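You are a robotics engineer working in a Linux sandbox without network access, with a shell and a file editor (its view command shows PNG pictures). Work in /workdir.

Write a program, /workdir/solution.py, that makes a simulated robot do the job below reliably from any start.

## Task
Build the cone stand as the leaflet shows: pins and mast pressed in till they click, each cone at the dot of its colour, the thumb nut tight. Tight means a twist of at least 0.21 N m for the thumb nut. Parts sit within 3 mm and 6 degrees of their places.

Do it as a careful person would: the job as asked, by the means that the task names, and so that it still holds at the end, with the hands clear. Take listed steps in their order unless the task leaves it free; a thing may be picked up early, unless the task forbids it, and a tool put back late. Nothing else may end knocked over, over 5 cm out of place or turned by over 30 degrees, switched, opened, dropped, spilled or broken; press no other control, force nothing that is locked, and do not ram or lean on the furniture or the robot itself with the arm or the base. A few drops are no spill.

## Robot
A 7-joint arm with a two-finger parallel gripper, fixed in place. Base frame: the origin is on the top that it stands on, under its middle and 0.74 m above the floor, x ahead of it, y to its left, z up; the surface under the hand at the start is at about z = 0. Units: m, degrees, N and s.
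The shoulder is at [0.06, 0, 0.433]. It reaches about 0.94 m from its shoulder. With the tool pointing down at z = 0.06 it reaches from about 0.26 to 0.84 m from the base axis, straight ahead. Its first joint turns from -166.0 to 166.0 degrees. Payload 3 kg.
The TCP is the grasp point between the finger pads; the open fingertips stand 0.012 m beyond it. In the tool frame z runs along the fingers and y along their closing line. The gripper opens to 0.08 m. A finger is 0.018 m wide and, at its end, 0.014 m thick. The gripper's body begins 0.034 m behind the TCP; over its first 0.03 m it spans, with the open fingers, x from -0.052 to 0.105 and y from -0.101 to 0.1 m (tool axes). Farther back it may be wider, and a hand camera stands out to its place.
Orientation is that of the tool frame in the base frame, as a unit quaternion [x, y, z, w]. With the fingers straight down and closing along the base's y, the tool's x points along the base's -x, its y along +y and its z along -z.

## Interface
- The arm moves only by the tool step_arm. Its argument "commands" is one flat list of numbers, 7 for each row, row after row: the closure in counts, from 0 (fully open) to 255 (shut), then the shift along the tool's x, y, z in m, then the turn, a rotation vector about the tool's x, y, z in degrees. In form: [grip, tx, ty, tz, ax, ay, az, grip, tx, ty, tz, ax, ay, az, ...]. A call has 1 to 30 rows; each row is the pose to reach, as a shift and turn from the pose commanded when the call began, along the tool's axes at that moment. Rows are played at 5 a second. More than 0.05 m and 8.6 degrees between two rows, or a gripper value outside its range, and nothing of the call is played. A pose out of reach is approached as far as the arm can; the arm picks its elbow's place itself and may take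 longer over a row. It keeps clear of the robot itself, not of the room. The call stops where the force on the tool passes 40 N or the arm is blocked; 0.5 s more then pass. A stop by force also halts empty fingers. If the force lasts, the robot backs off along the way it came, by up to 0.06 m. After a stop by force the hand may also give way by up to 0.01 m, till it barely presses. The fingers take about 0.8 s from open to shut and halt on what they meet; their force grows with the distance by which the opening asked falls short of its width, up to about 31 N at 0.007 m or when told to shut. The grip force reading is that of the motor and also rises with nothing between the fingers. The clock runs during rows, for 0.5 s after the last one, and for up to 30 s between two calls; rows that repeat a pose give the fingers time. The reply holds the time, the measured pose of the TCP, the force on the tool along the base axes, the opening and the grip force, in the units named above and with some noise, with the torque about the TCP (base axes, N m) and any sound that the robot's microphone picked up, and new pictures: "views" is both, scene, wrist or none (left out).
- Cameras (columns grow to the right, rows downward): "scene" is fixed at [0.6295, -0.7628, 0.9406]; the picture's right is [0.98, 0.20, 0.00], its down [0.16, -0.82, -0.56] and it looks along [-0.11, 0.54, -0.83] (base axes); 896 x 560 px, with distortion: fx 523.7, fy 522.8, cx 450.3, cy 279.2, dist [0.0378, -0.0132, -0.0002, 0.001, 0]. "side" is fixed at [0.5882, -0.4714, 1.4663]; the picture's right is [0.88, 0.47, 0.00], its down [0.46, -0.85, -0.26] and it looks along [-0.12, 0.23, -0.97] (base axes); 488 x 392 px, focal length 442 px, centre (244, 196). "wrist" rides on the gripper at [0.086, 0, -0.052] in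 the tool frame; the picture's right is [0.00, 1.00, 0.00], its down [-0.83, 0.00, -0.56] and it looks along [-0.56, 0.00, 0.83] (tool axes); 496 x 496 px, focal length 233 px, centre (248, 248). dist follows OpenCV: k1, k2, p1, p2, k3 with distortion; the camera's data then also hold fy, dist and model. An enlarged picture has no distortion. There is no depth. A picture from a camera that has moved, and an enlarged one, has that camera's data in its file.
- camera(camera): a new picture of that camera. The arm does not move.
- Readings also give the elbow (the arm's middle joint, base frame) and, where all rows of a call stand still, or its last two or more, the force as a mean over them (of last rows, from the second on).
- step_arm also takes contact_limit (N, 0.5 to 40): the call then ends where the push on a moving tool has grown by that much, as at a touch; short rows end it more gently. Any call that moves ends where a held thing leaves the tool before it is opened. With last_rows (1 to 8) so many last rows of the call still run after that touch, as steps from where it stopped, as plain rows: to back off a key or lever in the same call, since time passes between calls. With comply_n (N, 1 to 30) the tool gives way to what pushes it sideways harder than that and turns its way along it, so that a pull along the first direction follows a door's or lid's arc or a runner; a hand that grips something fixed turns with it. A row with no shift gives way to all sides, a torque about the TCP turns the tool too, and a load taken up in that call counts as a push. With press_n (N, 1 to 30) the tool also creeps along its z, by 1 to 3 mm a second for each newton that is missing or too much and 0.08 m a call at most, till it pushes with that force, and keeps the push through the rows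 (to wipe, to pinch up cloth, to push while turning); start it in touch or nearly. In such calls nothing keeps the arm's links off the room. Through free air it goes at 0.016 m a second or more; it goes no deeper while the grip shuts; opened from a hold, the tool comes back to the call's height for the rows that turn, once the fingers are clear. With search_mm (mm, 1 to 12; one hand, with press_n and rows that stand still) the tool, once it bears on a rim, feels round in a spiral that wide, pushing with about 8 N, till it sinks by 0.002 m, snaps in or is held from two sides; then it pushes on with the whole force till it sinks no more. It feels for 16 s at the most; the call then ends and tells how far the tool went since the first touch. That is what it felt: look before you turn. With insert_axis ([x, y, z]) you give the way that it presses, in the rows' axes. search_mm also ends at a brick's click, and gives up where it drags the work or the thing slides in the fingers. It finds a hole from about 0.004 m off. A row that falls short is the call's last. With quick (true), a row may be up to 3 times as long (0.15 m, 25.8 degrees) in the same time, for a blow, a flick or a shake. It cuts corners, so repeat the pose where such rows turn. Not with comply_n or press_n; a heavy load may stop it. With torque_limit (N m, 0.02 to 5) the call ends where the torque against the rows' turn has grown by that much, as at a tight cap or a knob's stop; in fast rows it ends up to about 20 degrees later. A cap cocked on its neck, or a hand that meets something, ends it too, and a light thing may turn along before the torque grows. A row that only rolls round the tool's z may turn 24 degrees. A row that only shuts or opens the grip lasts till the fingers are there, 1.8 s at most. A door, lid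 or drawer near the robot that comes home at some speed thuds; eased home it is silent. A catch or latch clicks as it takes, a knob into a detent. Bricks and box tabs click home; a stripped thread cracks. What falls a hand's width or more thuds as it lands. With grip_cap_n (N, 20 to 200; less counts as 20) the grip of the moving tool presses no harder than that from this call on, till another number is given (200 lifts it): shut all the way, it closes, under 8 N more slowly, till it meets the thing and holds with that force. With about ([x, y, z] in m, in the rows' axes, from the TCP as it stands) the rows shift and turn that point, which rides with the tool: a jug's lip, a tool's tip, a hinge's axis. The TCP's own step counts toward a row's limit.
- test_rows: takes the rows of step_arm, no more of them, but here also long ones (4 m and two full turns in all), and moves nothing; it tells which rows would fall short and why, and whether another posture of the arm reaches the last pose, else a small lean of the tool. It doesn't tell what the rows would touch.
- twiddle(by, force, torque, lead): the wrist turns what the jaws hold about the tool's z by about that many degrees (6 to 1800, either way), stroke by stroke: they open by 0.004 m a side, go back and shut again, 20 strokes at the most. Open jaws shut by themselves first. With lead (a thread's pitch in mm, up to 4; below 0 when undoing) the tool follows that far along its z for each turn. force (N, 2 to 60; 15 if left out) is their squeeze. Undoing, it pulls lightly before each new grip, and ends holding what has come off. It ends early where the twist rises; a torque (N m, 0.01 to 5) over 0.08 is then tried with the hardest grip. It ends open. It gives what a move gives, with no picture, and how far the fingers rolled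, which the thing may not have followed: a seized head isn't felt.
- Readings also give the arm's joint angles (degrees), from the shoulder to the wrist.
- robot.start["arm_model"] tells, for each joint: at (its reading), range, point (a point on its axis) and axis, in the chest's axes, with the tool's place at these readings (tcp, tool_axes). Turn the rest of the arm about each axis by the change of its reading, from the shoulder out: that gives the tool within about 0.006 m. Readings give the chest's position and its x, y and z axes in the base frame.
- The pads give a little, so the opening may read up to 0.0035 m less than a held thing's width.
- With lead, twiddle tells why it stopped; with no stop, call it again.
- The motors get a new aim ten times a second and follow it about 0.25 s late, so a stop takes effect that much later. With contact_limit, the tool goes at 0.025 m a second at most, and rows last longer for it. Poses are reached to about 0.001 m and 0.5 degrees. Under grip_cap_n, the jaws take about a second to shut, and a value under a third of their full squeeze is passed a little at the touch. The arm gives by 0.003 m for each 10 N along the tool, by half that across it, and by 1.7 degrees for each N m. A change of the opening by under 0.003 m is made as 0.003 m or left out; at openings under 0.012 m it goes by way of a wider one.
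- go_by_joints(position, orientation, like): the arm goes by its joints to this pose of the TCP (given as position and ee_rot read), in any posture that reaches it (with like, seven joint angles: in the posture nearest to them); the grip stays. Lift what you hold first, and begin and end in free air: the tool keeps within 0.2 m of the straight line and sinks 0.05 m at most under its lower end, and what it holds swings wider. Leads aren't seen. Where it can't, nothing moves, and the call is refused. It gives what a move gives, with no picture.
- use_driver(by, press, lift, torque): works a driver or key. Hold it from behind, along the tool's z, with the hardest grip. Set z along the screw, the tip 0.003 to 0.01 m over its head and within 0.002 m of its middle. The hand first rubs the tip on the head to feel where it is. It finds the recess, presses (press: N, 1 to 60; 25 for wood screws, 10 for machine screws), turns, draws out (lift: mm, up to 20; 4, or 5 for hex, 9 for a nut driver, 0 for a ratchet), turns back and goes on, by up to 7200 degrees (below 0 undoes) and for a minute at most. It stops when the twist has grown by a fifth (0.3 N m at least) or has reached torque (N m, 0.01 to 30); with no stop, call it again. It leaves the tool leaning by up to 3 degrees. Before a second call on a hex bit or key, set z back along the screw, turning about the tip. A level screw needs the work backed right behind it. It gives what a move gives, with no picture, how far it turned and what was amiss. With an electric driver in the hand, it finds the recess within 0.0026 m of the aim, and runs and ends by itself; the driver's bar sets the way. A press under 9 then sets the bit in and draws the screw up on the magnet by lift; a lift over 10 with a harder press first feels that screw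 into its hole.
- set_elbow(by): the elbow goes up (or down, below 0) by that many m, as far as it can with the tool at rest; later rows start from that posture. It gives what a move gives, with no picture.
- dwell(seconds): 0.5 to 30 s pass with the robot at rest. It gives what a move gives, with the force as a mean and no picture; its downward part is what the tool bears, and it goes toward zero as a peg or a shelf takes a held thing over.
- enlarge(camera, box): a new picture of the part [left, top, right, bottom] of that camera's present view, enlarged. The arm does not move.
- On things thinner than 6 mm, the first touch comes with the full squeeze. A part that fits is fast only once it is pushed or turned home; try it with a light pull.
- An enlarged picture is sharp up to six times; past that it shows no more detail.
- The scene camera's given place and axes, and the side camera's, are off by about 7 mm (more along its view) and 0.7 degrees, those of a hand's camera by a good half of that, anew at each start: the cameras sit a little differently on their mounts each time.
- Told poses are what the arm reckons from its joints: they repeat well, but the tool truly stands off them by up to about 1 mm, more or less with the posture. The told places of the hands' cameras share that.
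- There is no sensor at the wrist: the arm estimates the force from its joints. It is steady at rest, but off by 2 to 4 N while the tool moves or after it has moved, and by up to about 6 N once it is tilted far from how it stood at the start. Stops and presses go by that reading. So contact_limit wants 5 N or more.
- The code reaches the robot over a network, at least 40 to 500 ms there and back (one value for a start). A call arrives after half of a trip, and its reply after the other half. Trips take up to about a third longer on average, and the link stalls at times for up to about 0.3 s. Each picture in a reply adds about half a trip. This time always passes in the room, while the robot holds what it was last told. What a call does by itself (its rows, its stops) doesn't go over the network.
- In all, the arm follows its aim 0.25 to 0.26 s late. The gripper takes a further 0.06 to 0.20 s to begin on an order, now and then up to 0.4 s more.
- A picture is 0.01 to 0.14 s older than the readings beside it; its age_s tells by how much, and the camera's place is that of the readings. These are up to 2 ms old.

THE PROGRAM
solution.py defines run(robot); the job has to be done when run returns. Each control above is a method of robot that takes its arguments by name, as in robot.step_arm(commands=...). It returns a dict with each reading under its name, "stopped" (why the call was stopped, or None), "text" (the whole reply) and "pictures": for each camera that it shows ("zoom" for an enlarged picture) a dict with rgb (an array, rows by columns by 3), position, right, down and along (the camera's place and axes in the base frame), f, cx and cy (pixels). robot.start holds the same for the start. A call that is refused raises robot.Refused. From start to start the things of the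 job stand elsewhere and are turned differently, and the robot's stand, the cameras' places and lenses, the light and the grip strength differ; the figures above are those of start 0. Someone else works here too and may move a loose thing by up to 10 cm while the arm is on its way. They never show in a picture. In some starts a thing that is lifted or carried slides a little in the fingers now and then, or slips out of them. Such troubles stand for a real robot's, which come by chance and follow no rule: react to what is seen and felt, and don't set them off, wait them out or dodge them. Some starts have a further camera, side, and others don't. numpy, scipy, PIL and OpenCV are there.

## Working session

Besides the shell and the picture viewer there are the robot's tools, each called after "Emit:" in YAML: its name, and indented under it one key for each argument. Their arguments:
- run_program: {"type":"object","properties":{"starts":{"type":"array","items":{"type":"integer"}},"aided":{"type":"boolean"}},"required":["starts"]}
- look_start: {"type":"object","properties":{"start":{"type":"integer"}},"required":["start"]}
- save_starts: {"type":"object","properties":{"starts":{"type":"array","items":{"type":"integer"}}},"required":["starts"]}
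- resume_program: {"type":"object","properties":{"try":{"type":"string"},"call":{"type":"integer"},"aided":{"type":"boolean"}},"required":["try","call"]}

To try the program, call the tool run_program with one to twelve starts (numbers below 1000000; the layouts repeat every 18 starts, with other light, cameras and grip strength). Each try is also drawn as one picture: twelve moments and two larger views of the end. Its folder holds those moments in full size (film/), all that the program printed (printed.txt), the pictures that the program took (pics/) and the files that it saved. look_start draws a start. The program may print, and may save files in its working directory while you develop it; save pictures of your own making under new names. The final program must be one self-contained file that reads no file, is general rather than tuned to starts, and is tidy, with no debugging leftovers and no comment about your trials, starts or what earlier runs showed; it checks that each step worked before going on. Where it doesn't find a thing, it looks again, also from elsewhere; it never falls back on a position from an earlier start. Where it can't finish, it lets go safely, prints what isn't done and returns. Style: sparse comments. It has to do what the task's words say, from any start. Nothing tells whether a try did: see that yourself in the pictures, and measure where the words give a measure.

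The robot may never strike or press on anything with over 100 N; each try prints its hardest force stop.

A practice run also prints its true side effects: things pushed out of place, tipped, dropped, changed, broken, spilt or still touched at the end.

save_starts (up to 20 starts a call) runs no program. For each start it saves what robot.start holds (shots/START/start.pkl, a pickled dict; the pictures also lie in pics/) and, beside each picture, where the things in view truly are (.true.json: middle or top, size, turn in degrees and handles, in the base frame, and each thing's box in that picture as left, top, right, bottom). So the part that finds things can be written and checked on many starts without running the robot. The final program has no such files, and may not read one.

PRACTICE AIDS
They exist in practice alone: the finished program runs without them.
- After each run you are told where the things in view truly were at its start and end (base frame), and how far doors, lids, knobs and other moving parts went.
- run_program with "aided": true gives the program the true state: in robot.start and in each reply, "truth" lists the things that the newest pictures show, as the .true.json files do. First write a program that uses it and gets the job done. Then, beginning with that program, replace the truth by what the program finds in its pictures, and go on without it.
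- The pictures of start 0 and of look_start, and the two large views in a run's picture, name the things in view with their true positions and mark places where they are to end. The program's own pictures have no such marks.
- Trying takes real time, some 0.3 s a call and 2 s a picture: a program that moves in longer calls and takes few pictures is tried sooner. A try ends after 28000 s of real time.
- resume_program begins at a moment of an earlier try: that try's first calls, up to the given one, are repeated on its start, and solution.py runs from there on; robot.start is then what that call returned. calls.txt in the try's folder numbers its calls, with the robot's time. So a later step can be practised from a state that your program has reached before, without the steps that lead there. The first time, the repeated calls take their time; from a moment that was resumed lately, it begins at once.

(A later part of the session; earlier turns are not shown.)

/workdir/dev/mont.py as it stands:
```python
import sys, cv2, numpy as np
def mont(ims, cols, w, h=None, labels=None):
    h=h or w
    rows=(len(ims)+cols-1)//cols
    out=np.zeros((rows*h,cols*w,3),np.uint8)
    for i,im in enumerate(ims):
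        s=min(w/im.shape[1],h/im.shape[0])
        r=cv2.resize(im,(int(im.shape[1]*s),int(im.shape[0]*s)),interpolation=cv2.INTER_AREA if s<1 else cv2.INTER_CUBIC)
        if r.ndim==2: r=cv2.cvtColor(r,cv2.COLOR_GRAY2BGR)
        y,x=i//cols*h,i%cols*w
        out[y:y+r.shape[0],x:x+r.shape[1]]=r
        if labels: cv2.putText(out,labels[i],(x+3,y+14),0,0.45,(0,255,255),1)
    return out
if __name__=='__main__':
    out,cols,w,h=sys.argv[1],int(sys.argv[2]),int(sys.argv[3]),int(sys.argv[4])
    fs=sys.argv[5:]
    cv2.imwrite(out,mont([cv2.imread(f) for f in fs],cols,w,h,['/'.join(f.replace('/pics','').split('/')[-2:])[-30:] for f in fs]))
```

```bash
cd /workdir && cat src/80_job.py
```

```text
# ---------------------------------------------------------------- the job

TIGHT = 0.25
# How far short of its place a part may stop before it is pressed or screwed home.
LEEWAY = {PIN: 9 * MM, MAST: 9 * MM, NUT: 9.5 * MM}
# Where a part that does not go in is tried next, in mm along and across the pads.
HOPS = [(0, 0), (1.6, 0), (-1.6, 0), (0.8, 1.3), (-0.8, -1.3), (0.8, -1.3), (-0.8, 1.3),
        (3.4, 0), (-3.4, 0)]


def leaflet_steps(bench, dots):
    base, mast, guide, washer, nut = (bench.all(k)[0] for k in (BASE, MAST, GUIDE, WASHER, NUT))
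    cones = [bench.all(CONES[THREADS.index(colour)])[0] for colour in dots]
    posts = list(zip(BOSSES, bench.all(PIN)[::-1], bench.all(SEAT), cones))
    return (
        [Step(pin, base, (x, BOSS_Y, FOOT), [base], 16) for x, pin, _, _ in posts]
        + [Step(seat, base, (x, BOSS_Y, 26), [pin, base], 84) for x, pin, seat, _ in posts]
        + [Step(cone, base, (x, BOSS_Y, 30), [pin, seat, base], 80) for x, pin, seat, cone in posts]
        + [Step(mast, base, (0, SOCKET_Y, FOOT), [base], 28),
           Step(guide, base, (0, SOCKET_Y, SHOULDER_Z), [mast], 39),
           Step(washer, base, (0, SOCKET_Y, SHOULDER_Z + 20), [mast, guide], 19),
           Step(nut, base, (0, SOCKET_Y, SHOULDER_Z + 28), [mast, guide, washer], 11)])


class Builder:
    def __init__(self, robot):
        self.arm = Arm(robot)
        self.bench = Bench(self.arm)
        self.way_out, self.presses, self.twist = None, 0, 0

    def bring_within_reach(self, thing):
        """Moves a part to a free spot, and before it those that stand in the way."""
        bench = self.bench
        for _ in range(4):
            if is_reachable(bench, thing):
                return self.move_aside(thing)
            self.move_aside(blocker(bench, thing))

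    def move_aside(self, thing):
        if thing and thing.kind is not PIN:
            self.carry_out(lay_bys(self.bench, thing)[0])

    def make_room(self, thing):
        other = blocker(self.bench, thing)
        if other:
            self.move_aside(other)
        else:
            self.sweep(thing)

    def carry_out(self, step):
        thing = step.thing
        self.arm.sounds, self.presses = '', 0
        for attempt in range(1, 13):
            try:
                if attempt % 4 == 0 and not self.is_engaged(step):
                    self.start_afresh(thing)
                if thing.lost:
                    self.trace(step)
                if not self.is_engaged(step):
                    self.fetch(step)
                    self.secure(step, self.put(step))
                elif thing.kind in LEEWAY or not self.is_home(step):
                    self.secure(step, self.retake(step))
                return self.inspect(step)
            except Trouble as trouble:
                print(f'{thing.kind.name}: {trouble}')
                self.recover()
        raise Trouble(f'the {thing.kind.name} could not be fitted')

    def start_afresh(self, thing):
        if self.bench.held:
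            self.lay_down()
        thing.lost = True

    def secure(self, step, home):
        kind = step.thing.kind
        if kind in (PIN, MAST) and step.base.kind is BASE:
            self.press(kind, home)
            if not (self.has_clicked(kind) or self.bench.check_hold()):
                raise Trouble('it has slid in the fingers')
        if kind is NUT and step.onto:
            self.tighten(step.thing, home)
        self.let_go()

    def trace(self, step):
        """Finds a part that has got away: on the way into its place, or on the bench."""
        is_near = norm((pos(step.thing.pose) - pos(step.goal))[:2]) < 0.05
        if not (is_near and self.look_over(step)):
            self.bench.seek(step.thing)

    def recover(self):
        arm, bench = self.arm, self.bench
        arm.call('dwell', seconds=1)
        if bench.held and arm.opening < 3 * MM:
            bench.carried().lost, bench.held = True, None
            arm.grip(OPEN / 2)
        self.withdraw()
        if arm.knocks > 2:
            raise Trouble('the arm keeps meeting something that was not seen')

    def withdraw(self):
        goal, self.way_out = self.way_out, None
        return goal is not None and self.arm.line(goal, step=0.012)

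    def let_go(self):
        arm, bench = self.arm, self.bench
        if bench.held:
            bench.carried()
            bench.held = None
            arm.grip(arm.opening + PLAY)
        self.withdraw()

    def hold(self):
        return Hold(0, inv(self.bench.in_hand), self.arm.opening)

    def height(self, home):
        return (pos(self.arm.tool) - pos(home))[2]

    def is_engaged(self, step):
        thing, offset = step.thing, pos(step.thing.pose) - pos(step.goal)
        return (thing is not self.bench.held and not thing.lost and tilt_of(thing.pose) < 12
                and norm(offset[:2]) < 4 * MM and offset[2] < step.depth - 2 * MM)

    def fetch(self, step):
        """Gets the part into a hold in which it can be fitted."""
        bench, thing = self.bench, step.thing
        for _ in range(3):
            if not bench.held:
                bench.look_at(thing.points.mean(0) * (1, 1, 0), 0.4)
                bench.glance()
                choice = choose_grip(bench, step)
                if not choice:
                    self.make_room(thing)
                    raise Trouble('there was no room to grip it')
                self.take(thing, *choice)
                stopped = self.withdraw()
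                if stopped:
                    raise Trouble(f'lifting it was stopped: {stopped}')
            bench.check_hold()
            if put_stances(bench, step, self.hold()):
                return
            self.lay_by()
            if thing.lost:
                bench.seek(thing)
        raise Trouble('no hold suits its place')

    def sweep(self, thing):
        arm, bench = self.arm, self.bench
        for stance, push in itertools.islice(sweeps(bench, thing), 8):
            if bench.way(arm.joints, stance.joints):
                bench.travel(stance.joints)
                arm.grip(0)
                self.way_out, thing.lost = arm.aim, True
                if not arm.line(stance.tool, step=5 * MM, contact_limit=10):
                    arm.move_by(push, step=4 * MM, contact_limit=12)
                    self.way_out = shifted(arm.aim, 0.07 * Z - 0.1 * push)
                self.withdraw()
                return arm.grip(OPEN / 2)

    def lay_by(self):
        for step in lay_bys(self.bench, self.bench.held):
            if put_stances(self.bench, step, self.hold()):
                self.put(step)
                return self.let_go()
        return self.lay_down()

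    def lay_down(self):
        """Lays the held part on the bench in whatever way the hold allows."""
        arm, bench, thing = self.arm, self.bench, self.bench.held
        stance = bench.approach(rest_stances(bench, thing, self.hold()))
        self.way_out = arm.aim
        arm.line(shifted(stance.tool, -2 * MM * Z), step=4 * MM, contact_limit=8)
        self.let_go()
        thing.lost = True

    def take(self, thing, hold, stance):
        arm, bench = self.arm, self.bench
        relative = inv(thing.pose) @ stance.tool
        bench.travel(stance.joints)
        arm.asked = hold.opening
        for span, share in ((8, 0.6), (4, 0)):
            if not bench.refit(thing, span):
                thing.lost = True
                raise Trouble('it is no longer where it was')
            self.way_out = shifted(thing.pose @ relative, stance.way)
            goal = shifted(thing.pose @ relative, share * stance.way)
            stopped = arm.line(goal) if share else arm.line(goal, step=5 * MM, contact_limit=12)
            if stopped and (share or norm(pos(arm.tool) - pos(goal)) > 0.12 * hold.width):
                thing.failed_grips.append(stance.tool)
                raise Trouble(f'the hand did not get to it: {stopped}')
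        arm.grip(0)
        if abs(arm.opening - hold.width) > 5 * MM:
            arm.grip(hold.opening)
            thing.failed_grips.append(stance.tool)
            raise Trouble('the fingers missed it')
        bench.held, bench.in_hand = thing, inv(arm.tool) @ thing.pose
        bench.in_hand[1, 3] -= apply(bench.in_hand, pos(hold.pose))[1]

    def retake(self, step):
        """Takes hold of a part that has stopped short of its place."""
        choice = plan(self.bench, step.thing, partial(put_stances, self.bench, step))
        if not choice:
            raise Trouble('it cannot be reached where it sits')
        self.take(step.thing, *choice)
        home = shifted(self.arm.aim, (pos(step.goal) - pos(step.thing.pose)) * Z)
        return self.lower(step, home)

    def put(self, step):
        """Carries the held part to its place; returns the tool's pose with the part home."""
        arm, bench = self.arm, self.bench
        for _ in range(4):
            stance = bench.approach(put_stances(bench, step, self.hold()))
            spin = frame(rot=rot(inv(step.goal) @ stance.tool @ bench.in_hand))
            if self.is_as_known(step):
                hover = shifted(step.goal @ spin @ inv(bench.in_hand), (step.depth + 4 * MM) * Z)
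                self.way_out = shifted(hover, 0.036 * Z)
                if not arm.line(hover, step=0.01, rest=2) and self.is_as_known(step):
                    lag = pos((arm.aim - arm.tool) @ bench.in_hand) * (1, 1, 0)
                    home = step.goal @ spin @ inv(bench.in_hand)
                    return self.lower(step, shifted(home, 0.7 * lag * (0.7 < norm(lag) / MM < 4)))
                self.withdraw()
        raise Trouble('it does not stay still')

    def is_as_known(self, step):
        """Looks at the base and at the held part; says whether neither has moved much."""
        if step.base.kind is not BASE or self.bench.refit(step.base, 8, pos(step.goal)):
            return self.bench.check_hold()
        self.withdraw()
        self.bench.seek(step.base)
        return False

    def lower(self, step, home):
        """Lowers the held part till it is in, trying next to the place where it catches."""
        arm, kind, fall = self.arm, step.thing.kind, short_of(step, self.hold())
        across = unit(rot(home)[:, 1] * (1, 1, 0))
        level = self.height(home)
        for hop in MM * np.array(HOPS) * (2 if kind is PIN else 1):
            goal = shifted(home, hop[0] * np.cross(across, Z) + hop[1] * across)
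            arm.line(shifted(arm.aim, (level - self.height(home)) * Z), shifted(goal, level * Z))
            for _ in range(3):
                before = self.height(home)
                arm.line(shifted(goal, (fall or -2 * MM) * Z), step=3 * MM, contact_limit=10)
                if arm.opening < 3 * MM:
                    raise Trouble('it has left the fingers')
                if self.height(home) < fall + LEEWAY.get(kind, 3 * MM) or self.has_clicked(kind):
                    return goal
                if self.height(home) > min(before, step.depth) - MM:
                    break
                goal = shifted(goal, (pos(arm.tool) - pos(goal)) * (1, 1, 0))
            level = self.height(home) + 4 * MM
        raise Trouble('it does not go down')

    def has_clicked(self, kind):
        return kind in (PIN, MAST) and 'snap' in self.arm.sounds

    def press(self, kind, home):
        arm = self.arm
        self.presses += 1
        for _ in range(20):
            if (arm.force[2] > (16 if self.has_clicked(kind) else 31) or self.height(home) < -4 * MM
                    or arm.move_by(-1.5 * MM * Z, step=MM)):
                break
        arm.line(shifted(home, self.height(home) * Z))

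    def tighten(self, nut, home):
        arm, opening = self.arm, self.arm.opening + PLAY
        self.bench.held = None
        for spell in range(7):
            stopped = arm.call('twiddle', by=600, force=15, torque=1.2 * TIGHT, lead=1.0)
            arm.aim, arm.asked = arm.tool, opening
            arm.line(shifted(home, max(self.height(home), 0) * Z))
            nut.pose = arm.aim @ self.bench.in_hand
            may_be_tight = (stopped or spell > 2) and self.height(home) < 3 * MM
            if may_be_tight and all(self.bears_twist() for _ in range(2)):
                return
        raise Trouble('it does not get tight')

    def bears_twist(self):
        """Rolls the shut fingers on towards the nut's next corner. The torque reading wanders
        while the arm moves, so only its drop on letting go counts."""
        arm, rest, opening = self.arm, self.arm.aim, self.arm.asked
        least, self.twist = None, 0
        for roll in np.arange(1, 37) * 1.2:
            if least is None:
                arm.grip(0)
                least = arm.torque[2]
            arm.play([rest @ upright(0, 0, 0, roll)])
            held, least = arm.torque[2], min(least, arm.torque[2])
            if held - least > 1.3 * TIGHT:
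                arm.grip(opening)
                least, self.twist = None, held - arm.torque[2]
            if self.twist > TIGHT:
                break
        arm.grip(opening)
        arm.line(rest)
        return self.twist > TIGHT

    def locate(self, step, view):
        """Looks for a part at its place or higher up on the way in; says whether it is there."""
        thing, hiding = step.thing, self.bench.hiding(step.thing)
        shape, slack = thing.kind.shape, (0.7, 0.7, 1.5, 0.7, 0.7, 2)
        pose, score = fit(shape, step.goal, [view], slack, hiding=hiding)
        if score < 0.75:
            higher = [search(shape, shifted(step.goal, up * Z), [view],
                             {0: (3, 1), 1: (3, 1), 2: (8, 1)}, hiding=hiding)
                      for up in np.arange(6 * MM, step.depth + 6 * MM, 15 * MM)]
            fits = [fit(shape, guess, [view], slack, hiding=hiding) for guess in higher]
            pose, score = max([(pose, score + 0.06)] + fits, key=lambda result: result[1])
        if score > SURE:
            thing.pose = pose
        return score > SURE

    def is_home(self, step):
        off = inv(step.goal) @ step.thing.pose
        turned = abs(yaw_of(off)) * (step.thing.kind is GUIDE)
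        return norm(pos(off)) < 2.5 * MM and max(tilt_of(off), turned) < 5

    def look_over(self, step):
        """Looks for a part at its place, from both sides of the base if need be."""
        arm, bench, thing = self.arm, self.bench, step.thing
        span = np.vstack([apply(shifted(step.goal, up * Z), thing.kind.points)
                          for up in (0, step.depth / 2)])
        seen = self.locate(step, arm.close_up(span))
        for side in (-90, 90):
            if not (seen and self.is_home(step)):
                bench.look_at(span.mean(0), 0.28, 0.15 * heading(yaw_of(step.goal) + side))
                if step.base.kind is BASE and not bench.refit(step.base):
                    bench.seek(step.base)
                seen |= self.locate(step, arm.close_up(span))
        thing.lost = not seen
        return seen

    def inspect(self, step):
        if not (self.look_over(step) and self.is_home(step)):
            raise Trouble('it is not in its place')
        if self.presses in (1, 2) and not self.has_clicked(step.thing.kind):
            raise Trouble('it did not click')
        step.thing.mounted = step.base.kind is BASE
        if step.thing.mounted:
            step.thing.pose = step.goal

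    def finish(self):
        """Puts down what the hand still holds and takes the hand clear."""
        arm, bench = self.arm, self.bench
        if bench.held:
            try:
                self.lay_by()
            except Trouble:
                self.way_out = arm.aim
                arm.move_by(-pos(arm.aim) * Z, step=5 * MM, contact_limit=8)
                self.let_go()
        for base in bench.all(BASE):
            bench.look_at(pos(base.pose) + 0.1 * Z, 0.4, 0.2 * heading(yaw_of(base.pose) - 90))


def run(robot):
    builder = Builder(robot)
    bench, steps = builder.bench, []
    try:
        steps = leaflet_steps(bench, bench.dot_colours(bench.refine_camera(bench.survey())))
        for thing in barred(bench, steps):
            builder.bring_within_reach(thing)
        for step in steps:
            builder.carry_out(step)
        print(f'The stand is built; the thumb nut bore a twist of {builder.twist:.2f} N m.')
    except Exception as trouble:
        left = ', '.join(step.thing.kind.name for step in steps if not step.thing.mounted)
        print(f'Not finished: {trouble}. Still to be fitted: {left or "all parts"}.')
    try:
        builder.finish()
    except Trouble as trouble:
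        print(f'The hand stays where it is: {trouble}.')
```

```bash
cd /workdir && cat src/50_arm.py src/60_bench.py
```

```text
# ---------------------------------------------------------------- moving

OPEN = 0.08


class Arm:
    """The robot's controls in terms of poses, with its latest readings."""

    def __init__(self, robot):
        self.robot = robot
        self.correction, self.gain = np.eye(4), np.zeros(3)
        self.sounds, self.knocks = '', 0
        self.read(robot.start)
        self.aim, self.asked = self.tool, self.opening

    def read(self, reply):
        self.reply = reply
        self.tool = frame(reply['position'], Rotation.from_quat(reply['ee_rot']).as_matrix())
        self.joints = np.array(reply['joint angles'], float)
        self.opening = reply['opening']
        self.sounds += str(reply.get('heard', ''))
        self.force = np.array(reply.get('mean force', reply['wrist_force']), float)
        self.torque = np.array(reply['wrist_torque'], float)

    def call(self, control, **arguments):
        try:
            self.read(getattr(self.robot, control)(**arguments))
        except self.robot.Refused as refusal:
            raise Trouble(f'{control} was refused: {refusal}') from None
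        return self.reply['stopped']

    def play(self, poses, **options):
        """Plays the poses as rows; returns why it was stopped, if it was."""
        closure = float(np.clip(255 * (1 - self.asked / OPEN), 0, 255))
        for first in range(0, len(poses), 30):
            batch = np.array(poses[first:first + 30])
            steps = inv(self.aim) @ batch
            rows = np.column_stack([np.full(len(batch), closure), pos(steps), rotvec(rot(steps))])
            stopped = self.call('step_arm', commands=rows.ravel().tolist(), **options)
            if not stopped and norm(pos(self.tool) - pos(batch[-1])) > 14 * MM:
                stopped = 'the arm fell short'
            self.aim = self.tool if stopped or 'out of reach' in self.reply['text'] else batch[-1]
            if stopped:
                return stopped
        return None

    def line(self, *goals, step=0.03, rest=1, **options):
        poses = [self.aim]
        for goal in goals:
            way = inv(poses[-1]) @ goal
            count = int(max(norm(pos(way)) / step, norm(rotvec(rot(way))) / 7)) + 1
            poses += list(between(poses[-1], goal, np.arange(1, count + 1) / count))
        return self.play(poses[1:] + poses[-1:] * rest, **options)

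    def move_by(self, shift, **options):
        return self.line(shifted(self.aim, shift), **options)

    def grip(self, opening, **options):
        self.asked = opening
        self.play([self.aim] * 2, **options)

    def jump(self, joints, halvings=3):
        """Goes to a posture, in shorter legs if the robot finds no way."""
        goal, before = link_frames(joints)[7], self.joints
        try:
            stopped = self.call('go_by_joints', position=pos(goal).tolist(), like=joints.tolist(),
                                orientation=Rotation.from_matrix(rot(goal)).as_quat().tolist())
        except Trouble:
            if halvings:
                self.jump((self.joints + joints) / 2, halvings - 1)
                return self.jump(joints, halvings - 1)
            stopped = self.line(goal)
        self.aim = self.tool if stopped else goal
        if stopped and 'blocked' in stopped:
            self.knocks += 1
            back = before - self.joints
            self.line(link_frames(self.joints + back * 8 / max(abs(back).max(), 8))[7])
        if stopped:
            raise Trouble(f'the arm was stopped on its way: {stopped}')

    def view(self, picture):
        hand = [solid.moved(self.tool) for solid in hand_outline(self.opening)]
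        return View(picture, self.correction, self.gain, hand)

    def look(self):
        return self.view(self.robot.camera(camera='wrist')['pictures']['wrist'])

    def enlarged(self, left, top, side):
        corners = [int(left), int(top), int(left + side), int(top + side)]
        return self.robot.enlarge(camera='wrist', box=corners)['pictures']['zoom']

    def close_up(self, points, margin=8 * MM):
        """An enlarged picture that just takes in the points."""
        lens = self.robot.start['pictures']['wrist']
        width = lens['rgb'].shape[1]
        local = apply(inv(self.tool @ CAMERA_MOUNT @ self.correction), points)
        flat = local[:, :2] / np.maximum(local[:, 2:], 0.01)
        pixels = (lens['cx'], lens['cy']) + lens['f'] * flat
        rim = lens['f'] * margin / np.maximum(local[:, 2:], 0.05)
        low, high = np.clip([(pixels - rim).min(0), (pixels + rim).max(0)], 0, width)
        least = max(width / 6, lens['f'] * 0.09 / max(local[:, 2].mean(), 0.05))
        side = int(min(max((high - low).max(), least), width))
        return self.view(self.enlarged(*np.clip((low + high - side) // 2, 0, width - side), side))

    def panorama(self):
        """A sharp picture of all that lies ahead of the fingers, put together from six."""
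        wide = self.look().rgb
        side = wide.shape[1] // 3
        tiles = [[self.enlarged(col * side, row * side, side) for col in range(3)]
                 for row in range(2)]

        def evened(row, col):
            rgb, same = tiles[row][col]['rgb'], wide[row * side:, col * side:][:side, :side]
            return np.clip(np.rint(rgb * (same.mean((0, 1)) / rgb.mean((0, 1)))), 0, 255)

        whole = np.vstack([np.hstack([evened(row, col) for col in range(3)]) for row in range(2)])
        return self.view({**tiles[0][0], 'rgb': whole})


def looking_at(target, eye, yaw, above_centre=18):
    """Tool poses that put the camera at the eye, with the target ahead of the fingers."""
    along = unit(target - eye)
    right = unit(np.cross(heading(yaw), along))
    along = np.broadcast_to(along, right.shape)
    axes = np.stack([right, np.cross(along, right), along], -1) @ turn(X, -above_centre)
    return frame(eye, axes) @ inv(CAMERA_MOUNT)


def hand_clearance(tools, solids, opening, load=None):
    balls = [PALM_BALLS] + ([] if opening is None else [finger_balls(opening)])
    if load is not None:
        balls.append(np.column_stack([load, np.zeros(len(load))]))
    return gaps(*placed_balls(tools, np.vstack(balls)), solids + ROBOT_STAND + ROBOT_TRUNK)


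def clearance(joints, solids, opening, load=None):
    """How far each posture keeps the arm, the hand and its load from the solids."""
    valid, joints = ~np.isnan(joints).any(1), np.nan_to_num(joints)
    centres, radii = arm_balls(joints)
    least = np.minimum(hand_clearance(link_frames(joints)[7], solids, opening, load),
                       gaps(centres, radii + 8 * MM, solids + ROBOT_STAND))
    return np.where(valid, least, -1.0)


class Router:
    """Finds postures that lead from start to goal in free air; room gives their clearance."""

    def __init__(self, start, goal, room, margin):
        self.ends, self.room, self.margin = np.array([start, goal]), room, margin
        self.end_tools, end_room = link_frames(self.ends)[7], room(self.ends)
        self.end_margins = np.minimum(0.6 * end_room, end_room - 2 * MM)

    def is_free(self, a, b):
        path = np.linspace(a, b, int(abs(b - a).max() / 1.5) + 4)
        tools = link_frames(path)[7]
        places = pos(tools)
        off_line = norm(places - np.linspace(places[0], places[-1], len(path))).max()
        if off_line > 0.15 or places[:, 2].min() < places[[0, -1], 2].min() - 0.03:
            return False
        apart = np.maximum(norm(places[:, None] - pos(self.end_tools)) - 0.08, 0)
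        turned = abs(rot(tools)[:, None] - rot(self.end_tools)).max((2, 3))
        needed = np.minimum((self.end_margins + 0.1 * apart + 0.015 * turned).min(1), self.margin)
        return all(np.all(self.room(path[::every]) >= needed[::every]) for every in (7, 1))

    def rises(self, end):
        q, tool = self.ends[end], self.end_tools[end]
        out = azimuth(pos(tool) - SHOULDER)
        shifts = [up * Z + aside for up in (0.04, 0.09, 0.16, 0.24, 0.34)
                  for aside in (0, *0.1 * heading(out + np.arange(0, 360, 90)))]
        raised = follow(np.tile(q, (len(shifts), 1)), shifted(tool, np.array(shifts)), 8)
        raised = raised[self.room(raised) > self.margin]
        ways = [[q]] + [[q, other] for other in raised if self.is_free(q, other)]
        ready = np.array([out, -10, 0, 125, 0, 65, q[6]])
        return ways + [way + [ready] for way in ways if self.is_free(way[-1], ready)][:1]

    def plain(self):
        """Straight there, or over the top."""
        if self.is_free(*self.ends):
            return [self.ends[1]]
        pairs = itertools.product(self.rises(0), self.rises(1))
        for up, down in sorted(pairs, key=lambda pair: effort(pair[0] + pair[1][::-1])):
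            legs = np.linspace(up[-1], down[-1], int(abs(up[-1] - down[-1])[:4].max() / 60) + 2)
            if all(self.is_free(a, b) for a, b in zip(legs, legs[1:])):
                return up[1:] + list(legs[1:-1]) + down[::-1]
        return None

    def winding(self):
        """Grows a tree of postures from each end till the two meet."""
        low = np.maximum(self.ends.min(0) - 35, JOINT_LOW + 3)
        high = np.minimum(self.ends.max(0) + 35, JOINT_HIGH - 3)
        trees = [self.rises(0), self.rises(1)]
        for i, aim in enumerate(np.random.default_rng(0).uniform(low, high, (200, 7))):
            tips = [None, None]
            for end in (i % 2, 1 - i % 2):
                tip = min(trees[end], key=lambda way: effort([way[-1], aim]))
                for q in np.linspace(tip[-1], aim, int(abs(aim - tip[-1]).max() / 15) + 2)[1:]:
                    if not self.is_free(tip[-1], q):
                        break
                    tip = tip + [q]
                    trees[end].append(tip)
                tips[end], aim = tip, tip[-1]
            if np.allclose(tips[0][-1], tips[1][-1]):
                return self.shortened(tips[0] + tips[1][-2::-1])
        return None

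    def shortened(self, way):
        if len(way) < 2:
            return []
        far = next((i for i in range(len(way) - 1, 1, -1) if self.is_free(way[0], way[i])), 1)
        return [way[far]] + self.shortened(way[far:])


def effort(stops):
    return np.sum(norm(np.diff(stops, axis=0) * (1, 1, 0.5, 1, 0.4, 0.4, 0.2)) + 10)


# ---------------------------------------------------------------- keeping track of the bench

KIT = [(BASE, 1), *[(cone, 1) for cone in CONES], (LEAFLET, 1), (GUIDE, 1), (SEAT, 4),
       (FULL_RACK, 1), (WASHER, 1), (NUT, 1)]
# Spots to look at, as shares of the bench's half length and half width.
ROUNDS = [[(-0.53, 0.2), (-0.32, -0.45), (0.08, 0.2), (0.48, -0.2)],
          [(0.6, 0.15), (0.25, -0.55), (-0.2, 0.5), (-0.7, 0.55)],
          [(-0.45, -0.1), (-0.05, -0.2), (0.3, 0.3), (0.65, -0.5)]]


def vacant(places, things):
    return [place for place in places
            if all(norm(pos(place) - pos(thing.pose)) > 0.02 for thing in things)]


class Bench:
    """What stands where, and the arm's ways among it."""

    def __init__(self, arm):
        self.arm, self.things, self.fixed = arm, [], []
        self.patch = self.held = self.in_hand = None

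    def all(self, kind):
        return [thing for thing in self.things if thing.kind is kind]

    def standing(self, *without):
        return [thing for thing in self.things
                if not thing.lost and thing not in (self.held, *without)]

    def solids(self, *without):
        return self.fixed + solids_of(self.standing(*without))

    def hiding(self, *without):
        carried = [] if self.held in (None, *without) else self.carried().solids
        return self.solids(*without) + ROBOT_STAND[:1] + carried

    def carried(self):
        self.held.pose = self.arm.tool @ self.in_hand
        return self.held

    def room(self, joints):
        load = apply(self.in_hand, self.held.kind.points) if self.held else None
        return clearance(joints, self.solids() + [TOP], self.arm.opening, load)

    def way(self, start, goal):
        wide, narrow = (Router(start, goal, self.room, margin * MM) for margin in (30, 14))
        return wide.plain() or narrow.plain() or narrow.winding()

    def travel(self, joints):
        stops = self.way(self.arm.joints, joints)
        if stops is None:
            raise Trouble('there is no free way for the arm')
        for stop in stops:
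            self.arm.jump(stop)
        self.arm.play([self.arm.aim])

    def approach(self, stances):
        """Goes to the first of the stances to which there is a way."""
        for stance in stances[:12:2]:
            if self.way(self.arm.joints, stance.joints):
                self.travel(stance.joints)
                return stance
        raise Trouble('there is no way to put it down')

    def viewpoint(self, target, height, slant):
        """An easy posture with the camera about that high over the target, or None."""
        steps = np.linspace(-0.25, 0.25, 11)
        options = np.array(list(itertools.product(steps, steps, [0], range(-60, 61, 20))))
        tools = looking_at(target, target + height * Z + slant + options[:, :3],
                           azimuth(target - SHOULDER) + options[:, 3])
        joints, cost = easy_posture(tools)
        cost += 20 * norm(options[:, :2]) + abs(options[:, 3]) / 50
        cost[(self.room(joints) < 0.05) | (norm((pos(tools) - SHOULDER)[:, :2]) < 0.3)] = np.inf
        return joints[cost.argmin()] if np.isfinite(cost.min()) else None

    def look_at(self, target, height, slant=(0, 0, 0)):
        joints = self.viewpoint(target, height, slant)
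        if joints is None:
            raise Trouble('there is no place to look from')
        self.travel(joints)

    def spot(self, share):
        return apply(self.patch.pose, (*(share * self.patch.half), 0))

    def survey(self):
        arm = self.arm
        arm.move_by(Z * max(0.42 - pos(arm.tool)[2], 0))
        replies = arm.robot.start, arm.robot.camera(camera='scene')
        scenes = [reply['pictures']['scene'] for reply in replies]
        self.patch = find_bench([View(scene, gain=View(scene).balance()) for scene in scenes])
        length, width = self.patch.half / MM
        # Till the leaflet shows where the back is, any far edge may have the wall behind it.
        sides = [self.patch.pose @ upright(0, 0, 0, yaw) for yaw in (0, 180)]
        walls = [box(-2000, 2000, width - 10, 2000, 0, 2000).moved(side) for side in sides]
        self.fixed = [wall for wall in walls if wall.distance(Z) > 0.29]
        self.fixed.append(box(-length, length, -width, width, 0, 255).moved(self.patch.pose))
        views = []
        for shares in ROUNDS:
            for share in shares:
                self.look_at(self.spot(share), 0.5)
                views.append(arm.panorama())
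            missing = self.take_stock(views)
            if not missing:
                leaflet, = self.all(LEAFLET)
                self.patch.pose = max(sides, key=lambda side: pos(inv(side) @ leaflet.pose)[1])
                self.fixed = [find_wall(views, self.patch, solids_of(self.things))]
                return views
        raise Trouble(f'the {missing.name} was not found')

    def take_stock(self, views):
        """Finds the kit in the views; returns the first kind that falls short."""
        arm = self.arm
        arm.gain = np.median([view.balance() for view in views], 0)
        for view in views:
            view.gain = arm.gain
        self.things = []
        correction = calibrate(views, guesses(BASE, views, self.patch, ROBOT_STAND[:1], 4))
        if correction is None:
            return BASE
        arm.correction = correction
        for kind, count in KIT:
            patch = Patch(self.patch.pose, self.patch.half - 0.07 * (kind is LEAFLET))
            poses = find(kind, views, patch, ROBOT_STAND[:1] + solids_of(self.things), count)
            if len(poses) < count:
                return kind
            self.things += [Thing(kind, pose) for pose in poses]
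        rack, = self.all(FULL_RACK)
        rack.kind = RACK
        self.things += [Thing(kind, rack.pose @ frame((x * MM, 0, 5 * MM)))
                        for kind, x in [(MAST, 0)] + [(PIN, x) for x in RACK_HOLES]]
        return None

    def refine_camera(self, views):
        """Adds near views of the base from all round to those that the camera is set by."""
        base, = self.all(BASE)
        target, views = pos(base.pose), list(views)
        for yaw in (60, -20, -100, -180):
            yaws = azimuth(target - SHOULDER) + yaw + np.repeat([0, -20, 20], 3)
            heights = np.tile([0.3, 0.36, 0.42], 3)[:, None]
            eyes = target + heights * (Z - 0.35 * heading(yaws))
            joints, cost = easy_posture(looking_at(target, eyes, yaws))
            usable = np.flatnonzero((cost < 5) & (self.room(joints) > 0.03))
            if len(usable):
                self.travel(joints[usable[0]])
                views.append(self.arm.panorama())
        correction = calibrate(views, [base.pose])
        if correction is not None:
            self.arm.correction = correction
        base.pose = settle(BASE, base.pose, views, self.hiding(base), 4)[0]
        return views

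    def dot_colours(self, views):
        base, = self.all(BASE)
        dots = apply(base.pose, [(x * MM, DOT_Y * MM, 10 * MM) for x in BOSSES])
        votes = {colour: sum(view.shows(colour, dots) for view in views) for colour in THREADS}
        order = max(itertools.permutations(THREADS),
                    key=lambda colours: sum(votes[colour][i] for i, colour in enumerate(colours)))
        if sum(votes[colour][i] > 0 for i, colour in enumerate(order)) < 3:
            raise Trouble('the colours of the dots cannot be read')
        return order

    def riders(self, thing):
        return [other for other in self.things if other.mounted and thing.kind is BASE]

    def with_riders(self, thing):
        if not self.riders(thing):
            return thing.kind
        kind = copy.copy(thing.kind)
        kind.shape = Assembly([thing] + self.riders(thing))
        return kind

    def shift(self, thing, pose):
        for rider in self.riders(thing):
            rider.pose = pose @ inv(thing.pose) @ rider.pose
        thing.pose, thing.lost = pose, False

    def masked(self, view):
        if self.held:
            view.hand |= view.covered(self.carried().solids)
        return view

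    def refit(self, thing, span=8, detail=None):
        """Looks at a thing from where the hand is; says whether it may still be there."""
        views = [self.arm.close_up(thing.points, (span + 4) * MM if stands(thing) else 0.12)]
        if detail is not None:
            views.append(self.arm.close_up([detail], 0.05))
        kind, hiding = self.with_riders(thing), self.hiding(thing, *self.riders(thing))
        views = [view for view in map(self.masked, views)
                 if len(showing(kind.shape, thing.pose, view, hiding)[0]) > 15]
        if not views:
            return True
        settle_within = partial(settle, kind, thing.pose, views, hiding)
        pose, score = settle_within(span)
        if score < 0.75 and norm(pos(pose) - pos(thing.pose)) > 2 * MM:
            near, near_score = settle_within(1)
            if near_score > score - 0.1:
                pose, score = near, near_score
        if score > SURE:
            self.shift(thing, pose)
        return score > (LIKELY if norm(pos(pose) - pos(thing.pose)) < 3 * MM else SURE)

    def seems_gone(self, thing, view):
        points = np.vstack([0.6 * solid.points() + 0.4 * pos(solid.pose) for solid in thing.solids])
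        seen = view.sees(points, 4) & unhidden(points, view.eye, self.hiding(thing) + ROBOT_TRUNK)
        return seen.mean() > 0.5 and view.shows(thing.kind.colour, points[seen]).mean() < 0.5

    def glance(self):
        """Finds again whatever in view has left its place."""
        view = self.arm.look()
        loose = [thing for thing in self.things
                 if not (thing.mounted or thing.kind in (LEAFLET, RACK, PIN, MAST))]
        strays = [thing for thing in loose
                  if self.seems_gone(thing, view) and not self.refit(thing)]
        for thing in strays:
            self.seek(thing)

    def seek(self, thing):
        """Looks for a thing round its last place, then all over the bench."""
        last = thing.points.mean(0) * (1, 1, 0)
        tiles = [self.spot((x, y)) for x in (-0.7, -0.25, 0.25, 0.7) for y in (-0.5, 0.5)]
        for middle in [last] + sorted(tiles, key=lambda tile: norm(tile - last)):
            views = []
            for yaw in (0, 120, 240):
                joints = self.viewpoint(middle, 0.38, 0.16 * heading(yaw))
                if joints is not None:
                    self.travel(joints)
                    views.append(self.masked(self.arm.panorama()))
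            patch = Patch(frame(middle), [0.32 if thing.kind is BASE else 0.2] * 2)
            pose = self.pick_out(thing, views, patch) if views else None
            if pose is not None:
                return self.shift(thing, pose)
        raise Trouble(f'the {thing.kind.name} is nowhere to be seen')

    def pick_out(self, thing, views, patch):
        kind = thing.kind
        others = self.standing(thing, *self.riders(thing))
        known = solids_of(others) + ROBOT_STAND[:1]
        if kind is BASE:
            return next(iter(find(self.with_riders(thing), views, patch, known)), None)
        for place in self.free_holes(thing) + self.free_seats(thing):
            if fit(kind.shape, place, views, (1, 1, 0, 0.5, 0.5, 1), hiding=known)[1] > 0.6:
                return place
        return find_fallen(kind, views, patch, others, self.patch)

    def free_seats(self, thing):
        """The places on the stand that would take this part, if it is a cone."""
        seats = [shifted(seat.pose, 4 * MM * Z) for seat in self.all(SEAT) if seat.mounted]
        cones = [other for other in self.standing(thing) if other.kind in CONES]
        return vacant(seats, cones) if thing.kind in CONES else []

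    def free_holes(self, thing):
        """The places in the rack that would take this part."""
        rack, = self.all(RACK)
        holes = [rack.pose @ frame((x * MM, 0, 5 * MM))
                 for x in {PIN: RACK_HOLES, MAST: [0]}.get(thing.kind, [])]
        return vacant(holes, [other for other in self.all(thing.kind) if other is not thing])

    def check_hold(self):
        """Measures how the held thing sits between the fingers; says whether it sat still."""
        thing, tool = self.carried(), self.arm.tool
        before = thing.points
        for margin in (0.015, 0.04, 0.12):
            view = self.arm.close_up(before, margin)
            pose, score = between_fingers(thing.kind, thing.pose, tool, view, self.hiding(thing))
            if score > SURE:
                self.in_hand = inv(tool) @ pose
                return norm(self.carried().points - before).max() < 2.5 * MM
        raise Trouble('it does not show between the fingers')
```

```bash
cd /workdir && cat src/70_plan.py; cat dev/lib.py
```

```text
# ---------------------------------------------------------------- choosing grips

# A part's width where it is taken, the height that the fingertips stay above, and a cost.
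GRIPS = {PIN: [(8, 66, 0), (8, 76, 0.7), (8, 54, 8), (8, 41, 12)],
         MAST: [(10, 181, 0), (14, 145, 3), (14, 100, 12), (14, 45, 18)],
         SEAT: [(30, 5, 0), (56, -10, 3)], GUIDE: [(24, 2, 0)], WASHER: [(22, 1.2, 0)],
         NUT: [(27.5, 4, 0)],
         **{cone: [(46, 72, 0), (46, 80, 1), (48, 50, 3), (51, 25, 12)] for cone in CONES}}
# The leans of the hand at which a part can be fitted; leaning back, the camera cannot tell
# how a rod stands.
FITTING_LEANS = {NUT: (-4, 4), SEAT: (-60, 60), PIN: (-44, 110), MAST: (-44, 110)}
# The tilt from which a part that is let go falls back onto its foot.
RIGHTS_ITSELF = {SEAT: 60, GUIDE: 70, WASHER: 55, NUT: 40}
LEAN_COSTS = {SEAT: 0.3, MAST: 2, WASHER: 2, NUT: 2}
PLAY = 16 * MM


class Step:
    """A part, its place on a thing, what it goes onto there and how deep it engages that."""

    def __init__(self, thing, base, place, onto, depth):
        self.thing, self.base, self.onto, self.depth = thing, base, onto, depth * MM
        self.place = frame(MM * np.array(place))

    @property
    def goal(self):
        return self.base.pose @ self.place


class Hold:
    """The tool's pose in a part's frame, the part's width there, and the fingers' opening."""

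    def __init__(self, cost, pose, width, play=PLAY):
        self.cost, self.pose, self.width, self.opening = cost, pose, width, width + play
        self.lean = np.degrees(np.arctan2(pose[2, 0], -pose[2, 2]))


class Stance:
    """A pose of the tool, the straight way out of it, and the posture at the end of that way."""

    def __init__(self, cost, tool, way, joints):
        self.cost, self.tool, self.way, self.joints = cost, tool, way, joints


def by_cost(options):
    return sorted(options, key=lambda option: option.cost)


def stands(thing):
    return tilt_of(thing.pose) < 40


def holds(thing):
    kind, found = thing.kind, []
    if stands(thing):
        sides = [(90, 0), (270, 0)] if kind is GUIDE else [(0, 0)]
        slants = (-52, -42, -32, -24, -16, -8, 0, 8, 16, 24, 32, 42, 52)
    else:
        top = azimuth(rot(thing.pose)[2])
        sides = [(top, tilt_of(thing.pose)), (top + 180, -tilt_of(thing.pose))]
        slants = (-35, -27, -20, -10, 0, 10, 20, 30, 38, 45, 52)
    for (width, floor, cost), (side, tilt), slant in itertools.product(GRIPS[kind], sides, slants):
        lean = tilt + slant
        pose = frame(MM * (floor + abs(heading(lean)) @ (12, 9, 0)) * Z,
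                     turn(Z, side) @ DOWN @ turn(Y, lean))
        tip = apply(thing.pose @ pose, 12 * MM * Z)
        near = thing.points[norm((thing.points - tip)[:, :2]) < 0.04]
        lift = max(near[:, 2].min() + MM - tip_height(thing.pose @ pose, 0), 0)
        cost += LEAN_COSTS.get(kind, 1) * min(lean ** 2, 45 * abs(lean)) / 400
        if kind is PIN and tilt:
            cost += slant ** 2 / 150
        if not (stands(thing) and lift > MM):
            pose = shifted(pose, lift * rot(thing.pose)[2])
            found += [Hold(cost, pose, width * MM), Hold(cost + 25, pose, width * MM, PLAY / 2)]
    return by_cost(found)


def crowding(gap):
    return np.where(gap > 2.5 * MM, 25 * MM / np.maximum(gap, MM), np.inf)


def stances(tools, ways, opening, load, others, supports):
    """The usable ones of the poses, the easiest first. The fingers and the load may come
    near the supports."""
    ways = np.broadcast_to(ways, pos(tools).shape)

    def usable(joints, tools, ways):
        cost, (gap, palm_gap) = awkwardness(joints), np.ones((2, len(tools)))
        for share in (0, 0.1, 0.25, 0.45, 0.7, 1):
            live = np.isfinite(cost + crowding(gap) + crowding(palm_gap))
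            if not live.any():
                return []
            q = joints[live] = follow(joints[live], shifted(tools[live], share * ways[live]))
            gap[live] = np.minimum(gap[live], clearance(q, others, opening, load))
            palm_gap[live] = np.minimum(palm_gap[live], clearance(q, supports, None))
        cost = np.maximum(cost, awkwardness(joints)) + crowding(gap) + 0.3 * crowding(palm_gap)
        return [Stance(*row) for row in zip(cost, tools, ways, joints) if np.isfinite(row[0])]

    if not len(tools):
        return []
    free = np.isfinite(crowding(hand_clearance(tools, others, opening, load))
                       + crowding(hand_clearance(tools, supports, None)))
    if not free.any():
        return []
    tools, ways = tools[free], ways[free]
    found = usable(easy_posture(tools)[0], tools, ways)
    if all(stance.cost > 8 for stance in found):
        joints = postures(tools[:, None], LAST_JOINTS)
        which = np.nonzero(awkwardness(joints) < 14)
        which = tuple(index[::len(index) // 600 + 1] for index in which)
        found += usable(joints[which], tools[which[0]], ways[which[0]])
    return by_cost(found)


def spins(period):
    return frame(rot=turn(Z, np.arange(0, 360, period or 7.5)))


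def pick_stances(bench, thing, hold):
    kind, around = thing.kind, bench.solids(thing)
    beds = [solid for solid in around if solid.distance(thing.points).min() < 4 * MM]
    if stands(thing):
        tools = thing.pose @ spins(kind.period) @ hold.pose
        is_free = all(bed.top < thing.points[:, 2].min() + 5 * MM for bed in beds)
        backwards = 0.055 * Z - 0.05 * is_free * unit(rot(tools)[:, :, 2] * (1, 1, 0))
    else:
        rolls = [0] if kind.period else [0, -12, 12, -22, 22]
        tools = thing.pose @ frame(rot=turn(Z, rolls)) @ hold.pose
        if not kind.period and tilt_of(thing.pose) > 170:
            tools = thing.pose @ spins(0) @ hold.pose
        backwards = -0.075 * rot(tools)[:, :, 2]
    tools, ways = np.vstack([tools, tools]), np.vstack([0.075 * Z + 0 * backwards, backwards])

    def fingers_clear(share, opening, solids):
        return gaps(*placed_balls(shifted(tools, share * ways), finger_balls(opening)), solids) > 0

    lifts = np.maximum(MM - tip_height(tools, hold.opening), 0)
    tools = shifted(tools, lifts[:, None] * Z)
    free = (lifts < 0.12 * hold.width) & fingers_clear(0, hold.width + 4 * MM, thing.solids)
    for share in np.arange(0, 0.7, 0.13):
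        free &= fingers_clear(share, hold.opening, thing.solids + beds)
    found = stances(tools[free], ways[free], hold.opening, apply(inv(hold.pose), kind.points),
                    [solid for solid in around if solid not in beds], [TOP] + thing.solids + beds)
    for stance, failed in itertools.product(found, thing.failed_grips):
        off = inv(failed) @ stance.tool
        stance.cost += 8 * (norm(pos(off)) < 0.015 and norm(rotvec(rot(off))) < 18)
    return by_cost(found)


def short_of(step, hold):
    """How far above its place a part is let go: a seat slides the last bit down its pin,
    because the palm would meet the pin's end."""
    heights = np.arange(0, step.depth - 0.015, 2 * MM)
    if step.thing.kind is not SEAT or not step.onto:
        return 0
    palms = placed_balls(shifted(step.goal @ hold.pose, heights[:, None] * Z), PALM_BALLS)
    return heights[np.argmax(gaps(*palms, solids_of(step.onto)) > 4 * MM)]


def put_stances(bench, step, hold):
    kind, fall = step.thing.kind, short_of(step, hold)
    least, most = FITTING_LEANS.get(kind, (-110, 110))
    if step.onto and not least < hold.lean < most:
        return []
    found = stances(shifted(step.goal, fall * Z) @ spins(kind.period) @ hold.pose,
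                    (step.depth - fall + 0.04) * Z, hold.width + PLAY,
                    apply(inv(hold.pose), kind.points), bench.solids(step.thing, *step.onto),
                    [TOP] + solids_of(step.onto))
    for stance in found:
        stance.cost += 60 * fall
    return found


def remoteness(points):
    off = abs(norm(points[..., :2]) - 0.55)
    return 0.2 * off + np.maximum(off - 0.15, 0)


def free_spots(bench, thing, needed):
    spots = Patch(bench.patch.pose, bench.patch.half - 0.1).cells(0.05).reshape(-1, 3)
    room = np.min([solid.distance(spots) for solid in bench.solids(thing)], 0)
    return spots[np.argsort(remoteness(spots) - np.minimum(room, needed))[:12:4]]


def lay_bys(bench, thing):
    """Steps that stand a part somewhere else, from where it can be taken anew."""
    steps = [Step(thing, Thing(RACK, hole), (0, 0, 0), bench.all(RACK), 30)
             for hole in bench.free_holes(thing) if norm(pos(hole) - pos(thing.pose)) > 0.01]
    if thing.kind is not PIN:
        for spot in free_spots(bench, thing, thing.kind.radius + 0.12):
            site = Thing(thing.kind, upright(*spot, yaw_of(thing.pose)))
            steps.append(Step(thing, site, (0, 0, 0), [], 0))
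    return steps


def rest_stances(bench, thing, hold):
    """Ways to lay a part on a free spot, so that it falls onto its foot or else lies still."""
    kind, load = thing.kind, apply(inv(hold.pose), thing.kind.points)

    def unrest(slant):
        tilt = abs(wrap(hold.lean - slant))
        return tilt / 20 if tilt < RIGHTS_ITSELF.get(kind, 0) else 8 + abs(tilt - kind.lying) / 2

    spots = frame(free_spots(bench, thing, 0.18))[:, None] @ spins(15)
    for slant in sorted(range(-40, 61, 5), key=unrest):
        attitude = DOWN @ turn(Y, slant)
        points = load @ attitude.T
        tool = frame(-np.append(points.mean(0)[:2], points[:, 2].min()), attitude)
        tool = shifted(tool, max(-tip_height(tool, hold.width), 0) * Z)
        found = stances((spots @ tool).reshape(-1, 4, 4), 0.06 * Z, hold.width + PLAY, load,
                        bench.solids(thing), [TOP])
        for stance in found:
            stance.cost += unrest(slant)
        if found:
            return found
    return []


def plan(bench, thing, puts):
    """The best hold and stance in which to pick a part up; puts tells how a hold can end."""
    options = []
    for hold in holds(thing):
        if hold.cost > min([np.inf] + [option[0] for option in options]):
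            break
        picks = pick_stances(bench, thing, hold)
        for put in picks and puts(hold)[:1]:
            options += [(hold.cost + put.cost + pick.cost, hold, pick) for pick in picks[:5:2]]
    for _, hold, pick in sorted(options, key=lambda option: option[0])[:12]:
        if bench.way(bench.arm.joints, pick.joints):
            return hold, pick
    return None


def guises(thing):
    """Sets a part in turn to each pose that looks the same: a pin has no upper end."""
    yield
    if thing.kind is PIN and not stands(thing):
        thing.pose = end_over_end(PIN, thing.pose)
        yield


def choose_grip(bench, step):
    """A grip that takes the part to its place, or else to a spot for a new grip."""
    thing = step.thing
    ends = [partial(put_stances, bench, other) for other in [step] + lay_bys(bench, thing)]
    plans = (plan(bench, thing, puts)
             for puts in ends + [partial(rest_stances, bench, thing)] for _ in guises(thing))
    return next(filter(None, plans), None)


def is_reachable(bench, thing, push=0, without=()):
    """Whether a part could be taken after that push, with those other things gone."""
    bench, pushed = copy.copy(bench), Thing(thing.kind, shifted(thing.pose, push))
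    bench.things = bench.standing(thing, *without)
    return any(pick_stances(bench, pushed, hold) for _ in guises(pushed) for hold in holds(pushed))


def blocker(bench, thing):
    """A loose part that has to go before this one can be taken, if that would help."""
    loose = [other for other in bench.standing(thing)
             if other.kind in GRIPS and other.kind is not PIN and not other.mounted]
    hand = 0.9 * thing.points.mean(0) + 0.1 * Z
    loose.sort(key=lambda other: norm(other.points - hand).min())
    if is_reachable(bench, thing, without=loose[:4]):
        for count in range(1, 5):
            for group in itertools.combinations(loose[:4], count):
                if is_reachable(bench, thing, without=group):
                    return next((other for other in group if is_reachable(bench, other)), None)
    return None


def sweeps(bench, thing):
    """Stances from which the shut fingers can push a part into the open, each with the push."""
    points, around = thing.points, bench.solids(thing)
    middle, floor = points.mean(0), max(points[:, 2].min(), 0)
    walls = [solid for solid in around + ROBOT_STAND if solid.top > floor + 5 * MM]
    at_rest = min(gaps(points[None], 0 * points[:, 0], walls)[0], 0)
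    height = max(floor + 3 * MM, 0 if stands(thing) else middle[2] - 8 * MM)
    leans = [frame(rot=DOWN @ turn(Y, slant) @ turn(X, roll))
             for slant in (-20, 0, 20, 35, 48) for roll in (0, -20, 20)]
    hands = (spins(15)[:, None] @ leans @ frame(-12 * MM * Z)).reshape(-1, 4, 4)
    hands = shifted(hands, -tip_height(hands, 0)[:, None] * Z)
    bearings = azimuth(rot(thing.pose)[:, 2]) + np.arange(0, 360, 15)
    for length, way in itertools.product((0.05, 0.1, 0.17), heading(bearings)):
        path = points + np.linspace(0, length, 16)[:, None, None] * way
        if (gaps(path, 0 * points[:, 0], walls).min() < at_rest - 2 * MM
                or not bench.patch.contains(middle + length * way, 0.08)):
            continue
        line = middle - np.arange(0, 0.2, 2 * MM)[:, None] * way
        behind = line[np.argmax(norm((line[:, None] - points)[..., :2]).min(1) > 0.024)]
        starts, push = shifted(hands, behind * (1, 1, 0) + height * Z), (length + 0.02) * way
        found = stances(starts, push, 0, None, around, [TOP])
        if found and is_reachable(bench, thing, length * way):
            starts = np.array([stance.tool for stance in found[:20]])
            for stance in stances(starts, 0.07 * Z, 0, None, around, [TOP] + thing.solids)[:3]:
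                yield stance, push


def barred(bench, steps):
    """The parts that would be out of reach by the time of their step."""
    poses, found = [step.thing.pose for step in steps], []
    for step in steps:
        if not is_reachable(bench, step.thing):
            found.append(step.thing)
        step.thing.pose = step.goal
    for step, pose in zip(steps, poses):
        step.thing.pose = pose
    return found


import os
os.environ["OMP_NUM_THREADS"]=os.environ["OPENBLAS_NUM_THREADS"]="1"
import glob,sys,json,pickle,time,os
sys.path.insert(0,'/workdir/dev')
exec(compile(''.join(open(f).read() for f in sorted(glob.glob('/workdir/src/*.py'))),'/workdir/dev/_all.py','exec'))
open('/workdir/dev/_all.py','w').write(''.join(open(f).read() for f in sorted(glob.glob('/workdir/src/*.py'))))
np.set_printoptions(precision=4,suppress=True,linewidth=170)
from lay import truth
from mont import mont
def start(s): return pickle.load(open(f'/workdir/shots/{s}/start.pkl','rb'))
def save(name,ims,cols,w,h=None,labels=None): cv2.imwrite(f'/workdir/v/{name}.png',mont([np.ascontiguousarray(i[...,::-1]) if i.ndim==3 else i for i in ims],cols,w,h,labels))
SHOTS=sorted(int(s) for s in os.listdir('/workdir/shots'))
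def unpack(d):
    v=View.__new__(View);v.__dict__.update(d)
    if 'hand' not in d: v.hand=v.covered([] if v.tool is None else [s.moved(v.tool) for s in hand_outline(v.opening)])
    if v.rgb.ndim<3: v.rgb=cv2.imdecode(v.rgb,1);v.hand=cv2.imdecode(v.hand,0)>0
    return v
def views(run): return [unpack(d) for d in pickle.load(open(f'/workdir/runs/{run}/views.pkl','rb'))]
def draw(view,shape,pose,im=None,col=(0,255,0),hiding=(),scale=1):
    im=cv2.resize(view.rgb,None,fx=scale,fy=scale,interpolation=cv2.INTER_CUBIC) if im is None else im
    p,t=showing(shape,pose,view,hiding)
    for u in (view.project(apply(pose,p))+.5)*scale-.5: cv2.circle(im,tuple(int(round(c*16)) for c in u),14,col,-1,cv2.LINE_AA,4)
    return im
SURVEYS={int(r.split('start')[1]):r for r in sorted(os.listdir('/workdir/runs')) if r[:3] in('005','007','008')}
def survey(s):
    V=views(SURVEYS[s]);P=V[1::2]
    g=np.median([v.balance() for v in P],0)
    for v in P: v.gain=g;v.kept={}
    return P
import re,ast
def texts(run):
    out={}
    for blk in open(f'/workdir/runs/{run}/texts.txt').read().split('\n#'):
        L=blk.lstrip('#').split('\n');d={'call':L[0].split()[1],'args':L[0]}
        for l in L[1:]:
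            k,_,v=l.partition(': ')
            try: d[k]=np.array(ast.literal_eval(v))
            except Exception: d[k]=v
        out[int(L[0].split()[0])]=d
    return out
KK={k.name:k for k in [BASE,LEAFLET,RACK,PIN,MAST,SEAT,GUIDE,WASHER,NUT]+CONES}
class _FA: opening=.05
def state(run,i=0):
    f=sorted(glob.glob(f'/workdir/runs/{run}/fits/s*.pkl'))[i] if i<20 else f'/workdir/runs/{run}/fits/s{i:04d}.pkl'
    d=pickle.load(open(f,'rb'));a=_FA();a.joints=d['joints'];a.correction=d['corr'];a.gain=d['gain'];b=Bench(a);b.patch=Patch(*d['patch']);b.fixed=[Solid(*d['wall'])];b.tag=d['tag']
    for n,p,m,l in d['things']:
        t=Thing(KK[n],p);t.mounted,t.lost=m,l;b.things.append(t)
    a.jump=lambda q:setattr(a,'joints',q);a.play=lambda *x:0;a.aim=0
    return b
def panos(run,lo=0,hi=9999,b=None):
    V=[unpack(pickle.load(open(f,'rb'))) for f in sorted(glob.glob(f'/workdir/runs/{run}/fits/p*.pkl')) if lo<=int(f[-8:-4])<=hi]
    for v in V:
        if b: v.gain=b.arm.gain;v.pose=v.told@b.arm.correction
    return V
def fitdata(run,n):
    v,k,g,p,h=pickle.load(open(f'/workdir/runs/{run}/fits/{n:03d}.pkl','rb'));return unpack(v),KK[k[0]],g,p,[Solid(*x) for x in h]
def scenes(run):
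    out=[]
    for f in sorted(glob.glob(f'/workdir/runs/{run}/pics/*scene.png')):
        d=json.load(open(f[:-4]+'.json'));d['rgb']=cv2.imread(f)[...,::-1];out.append(d)
    return out
```

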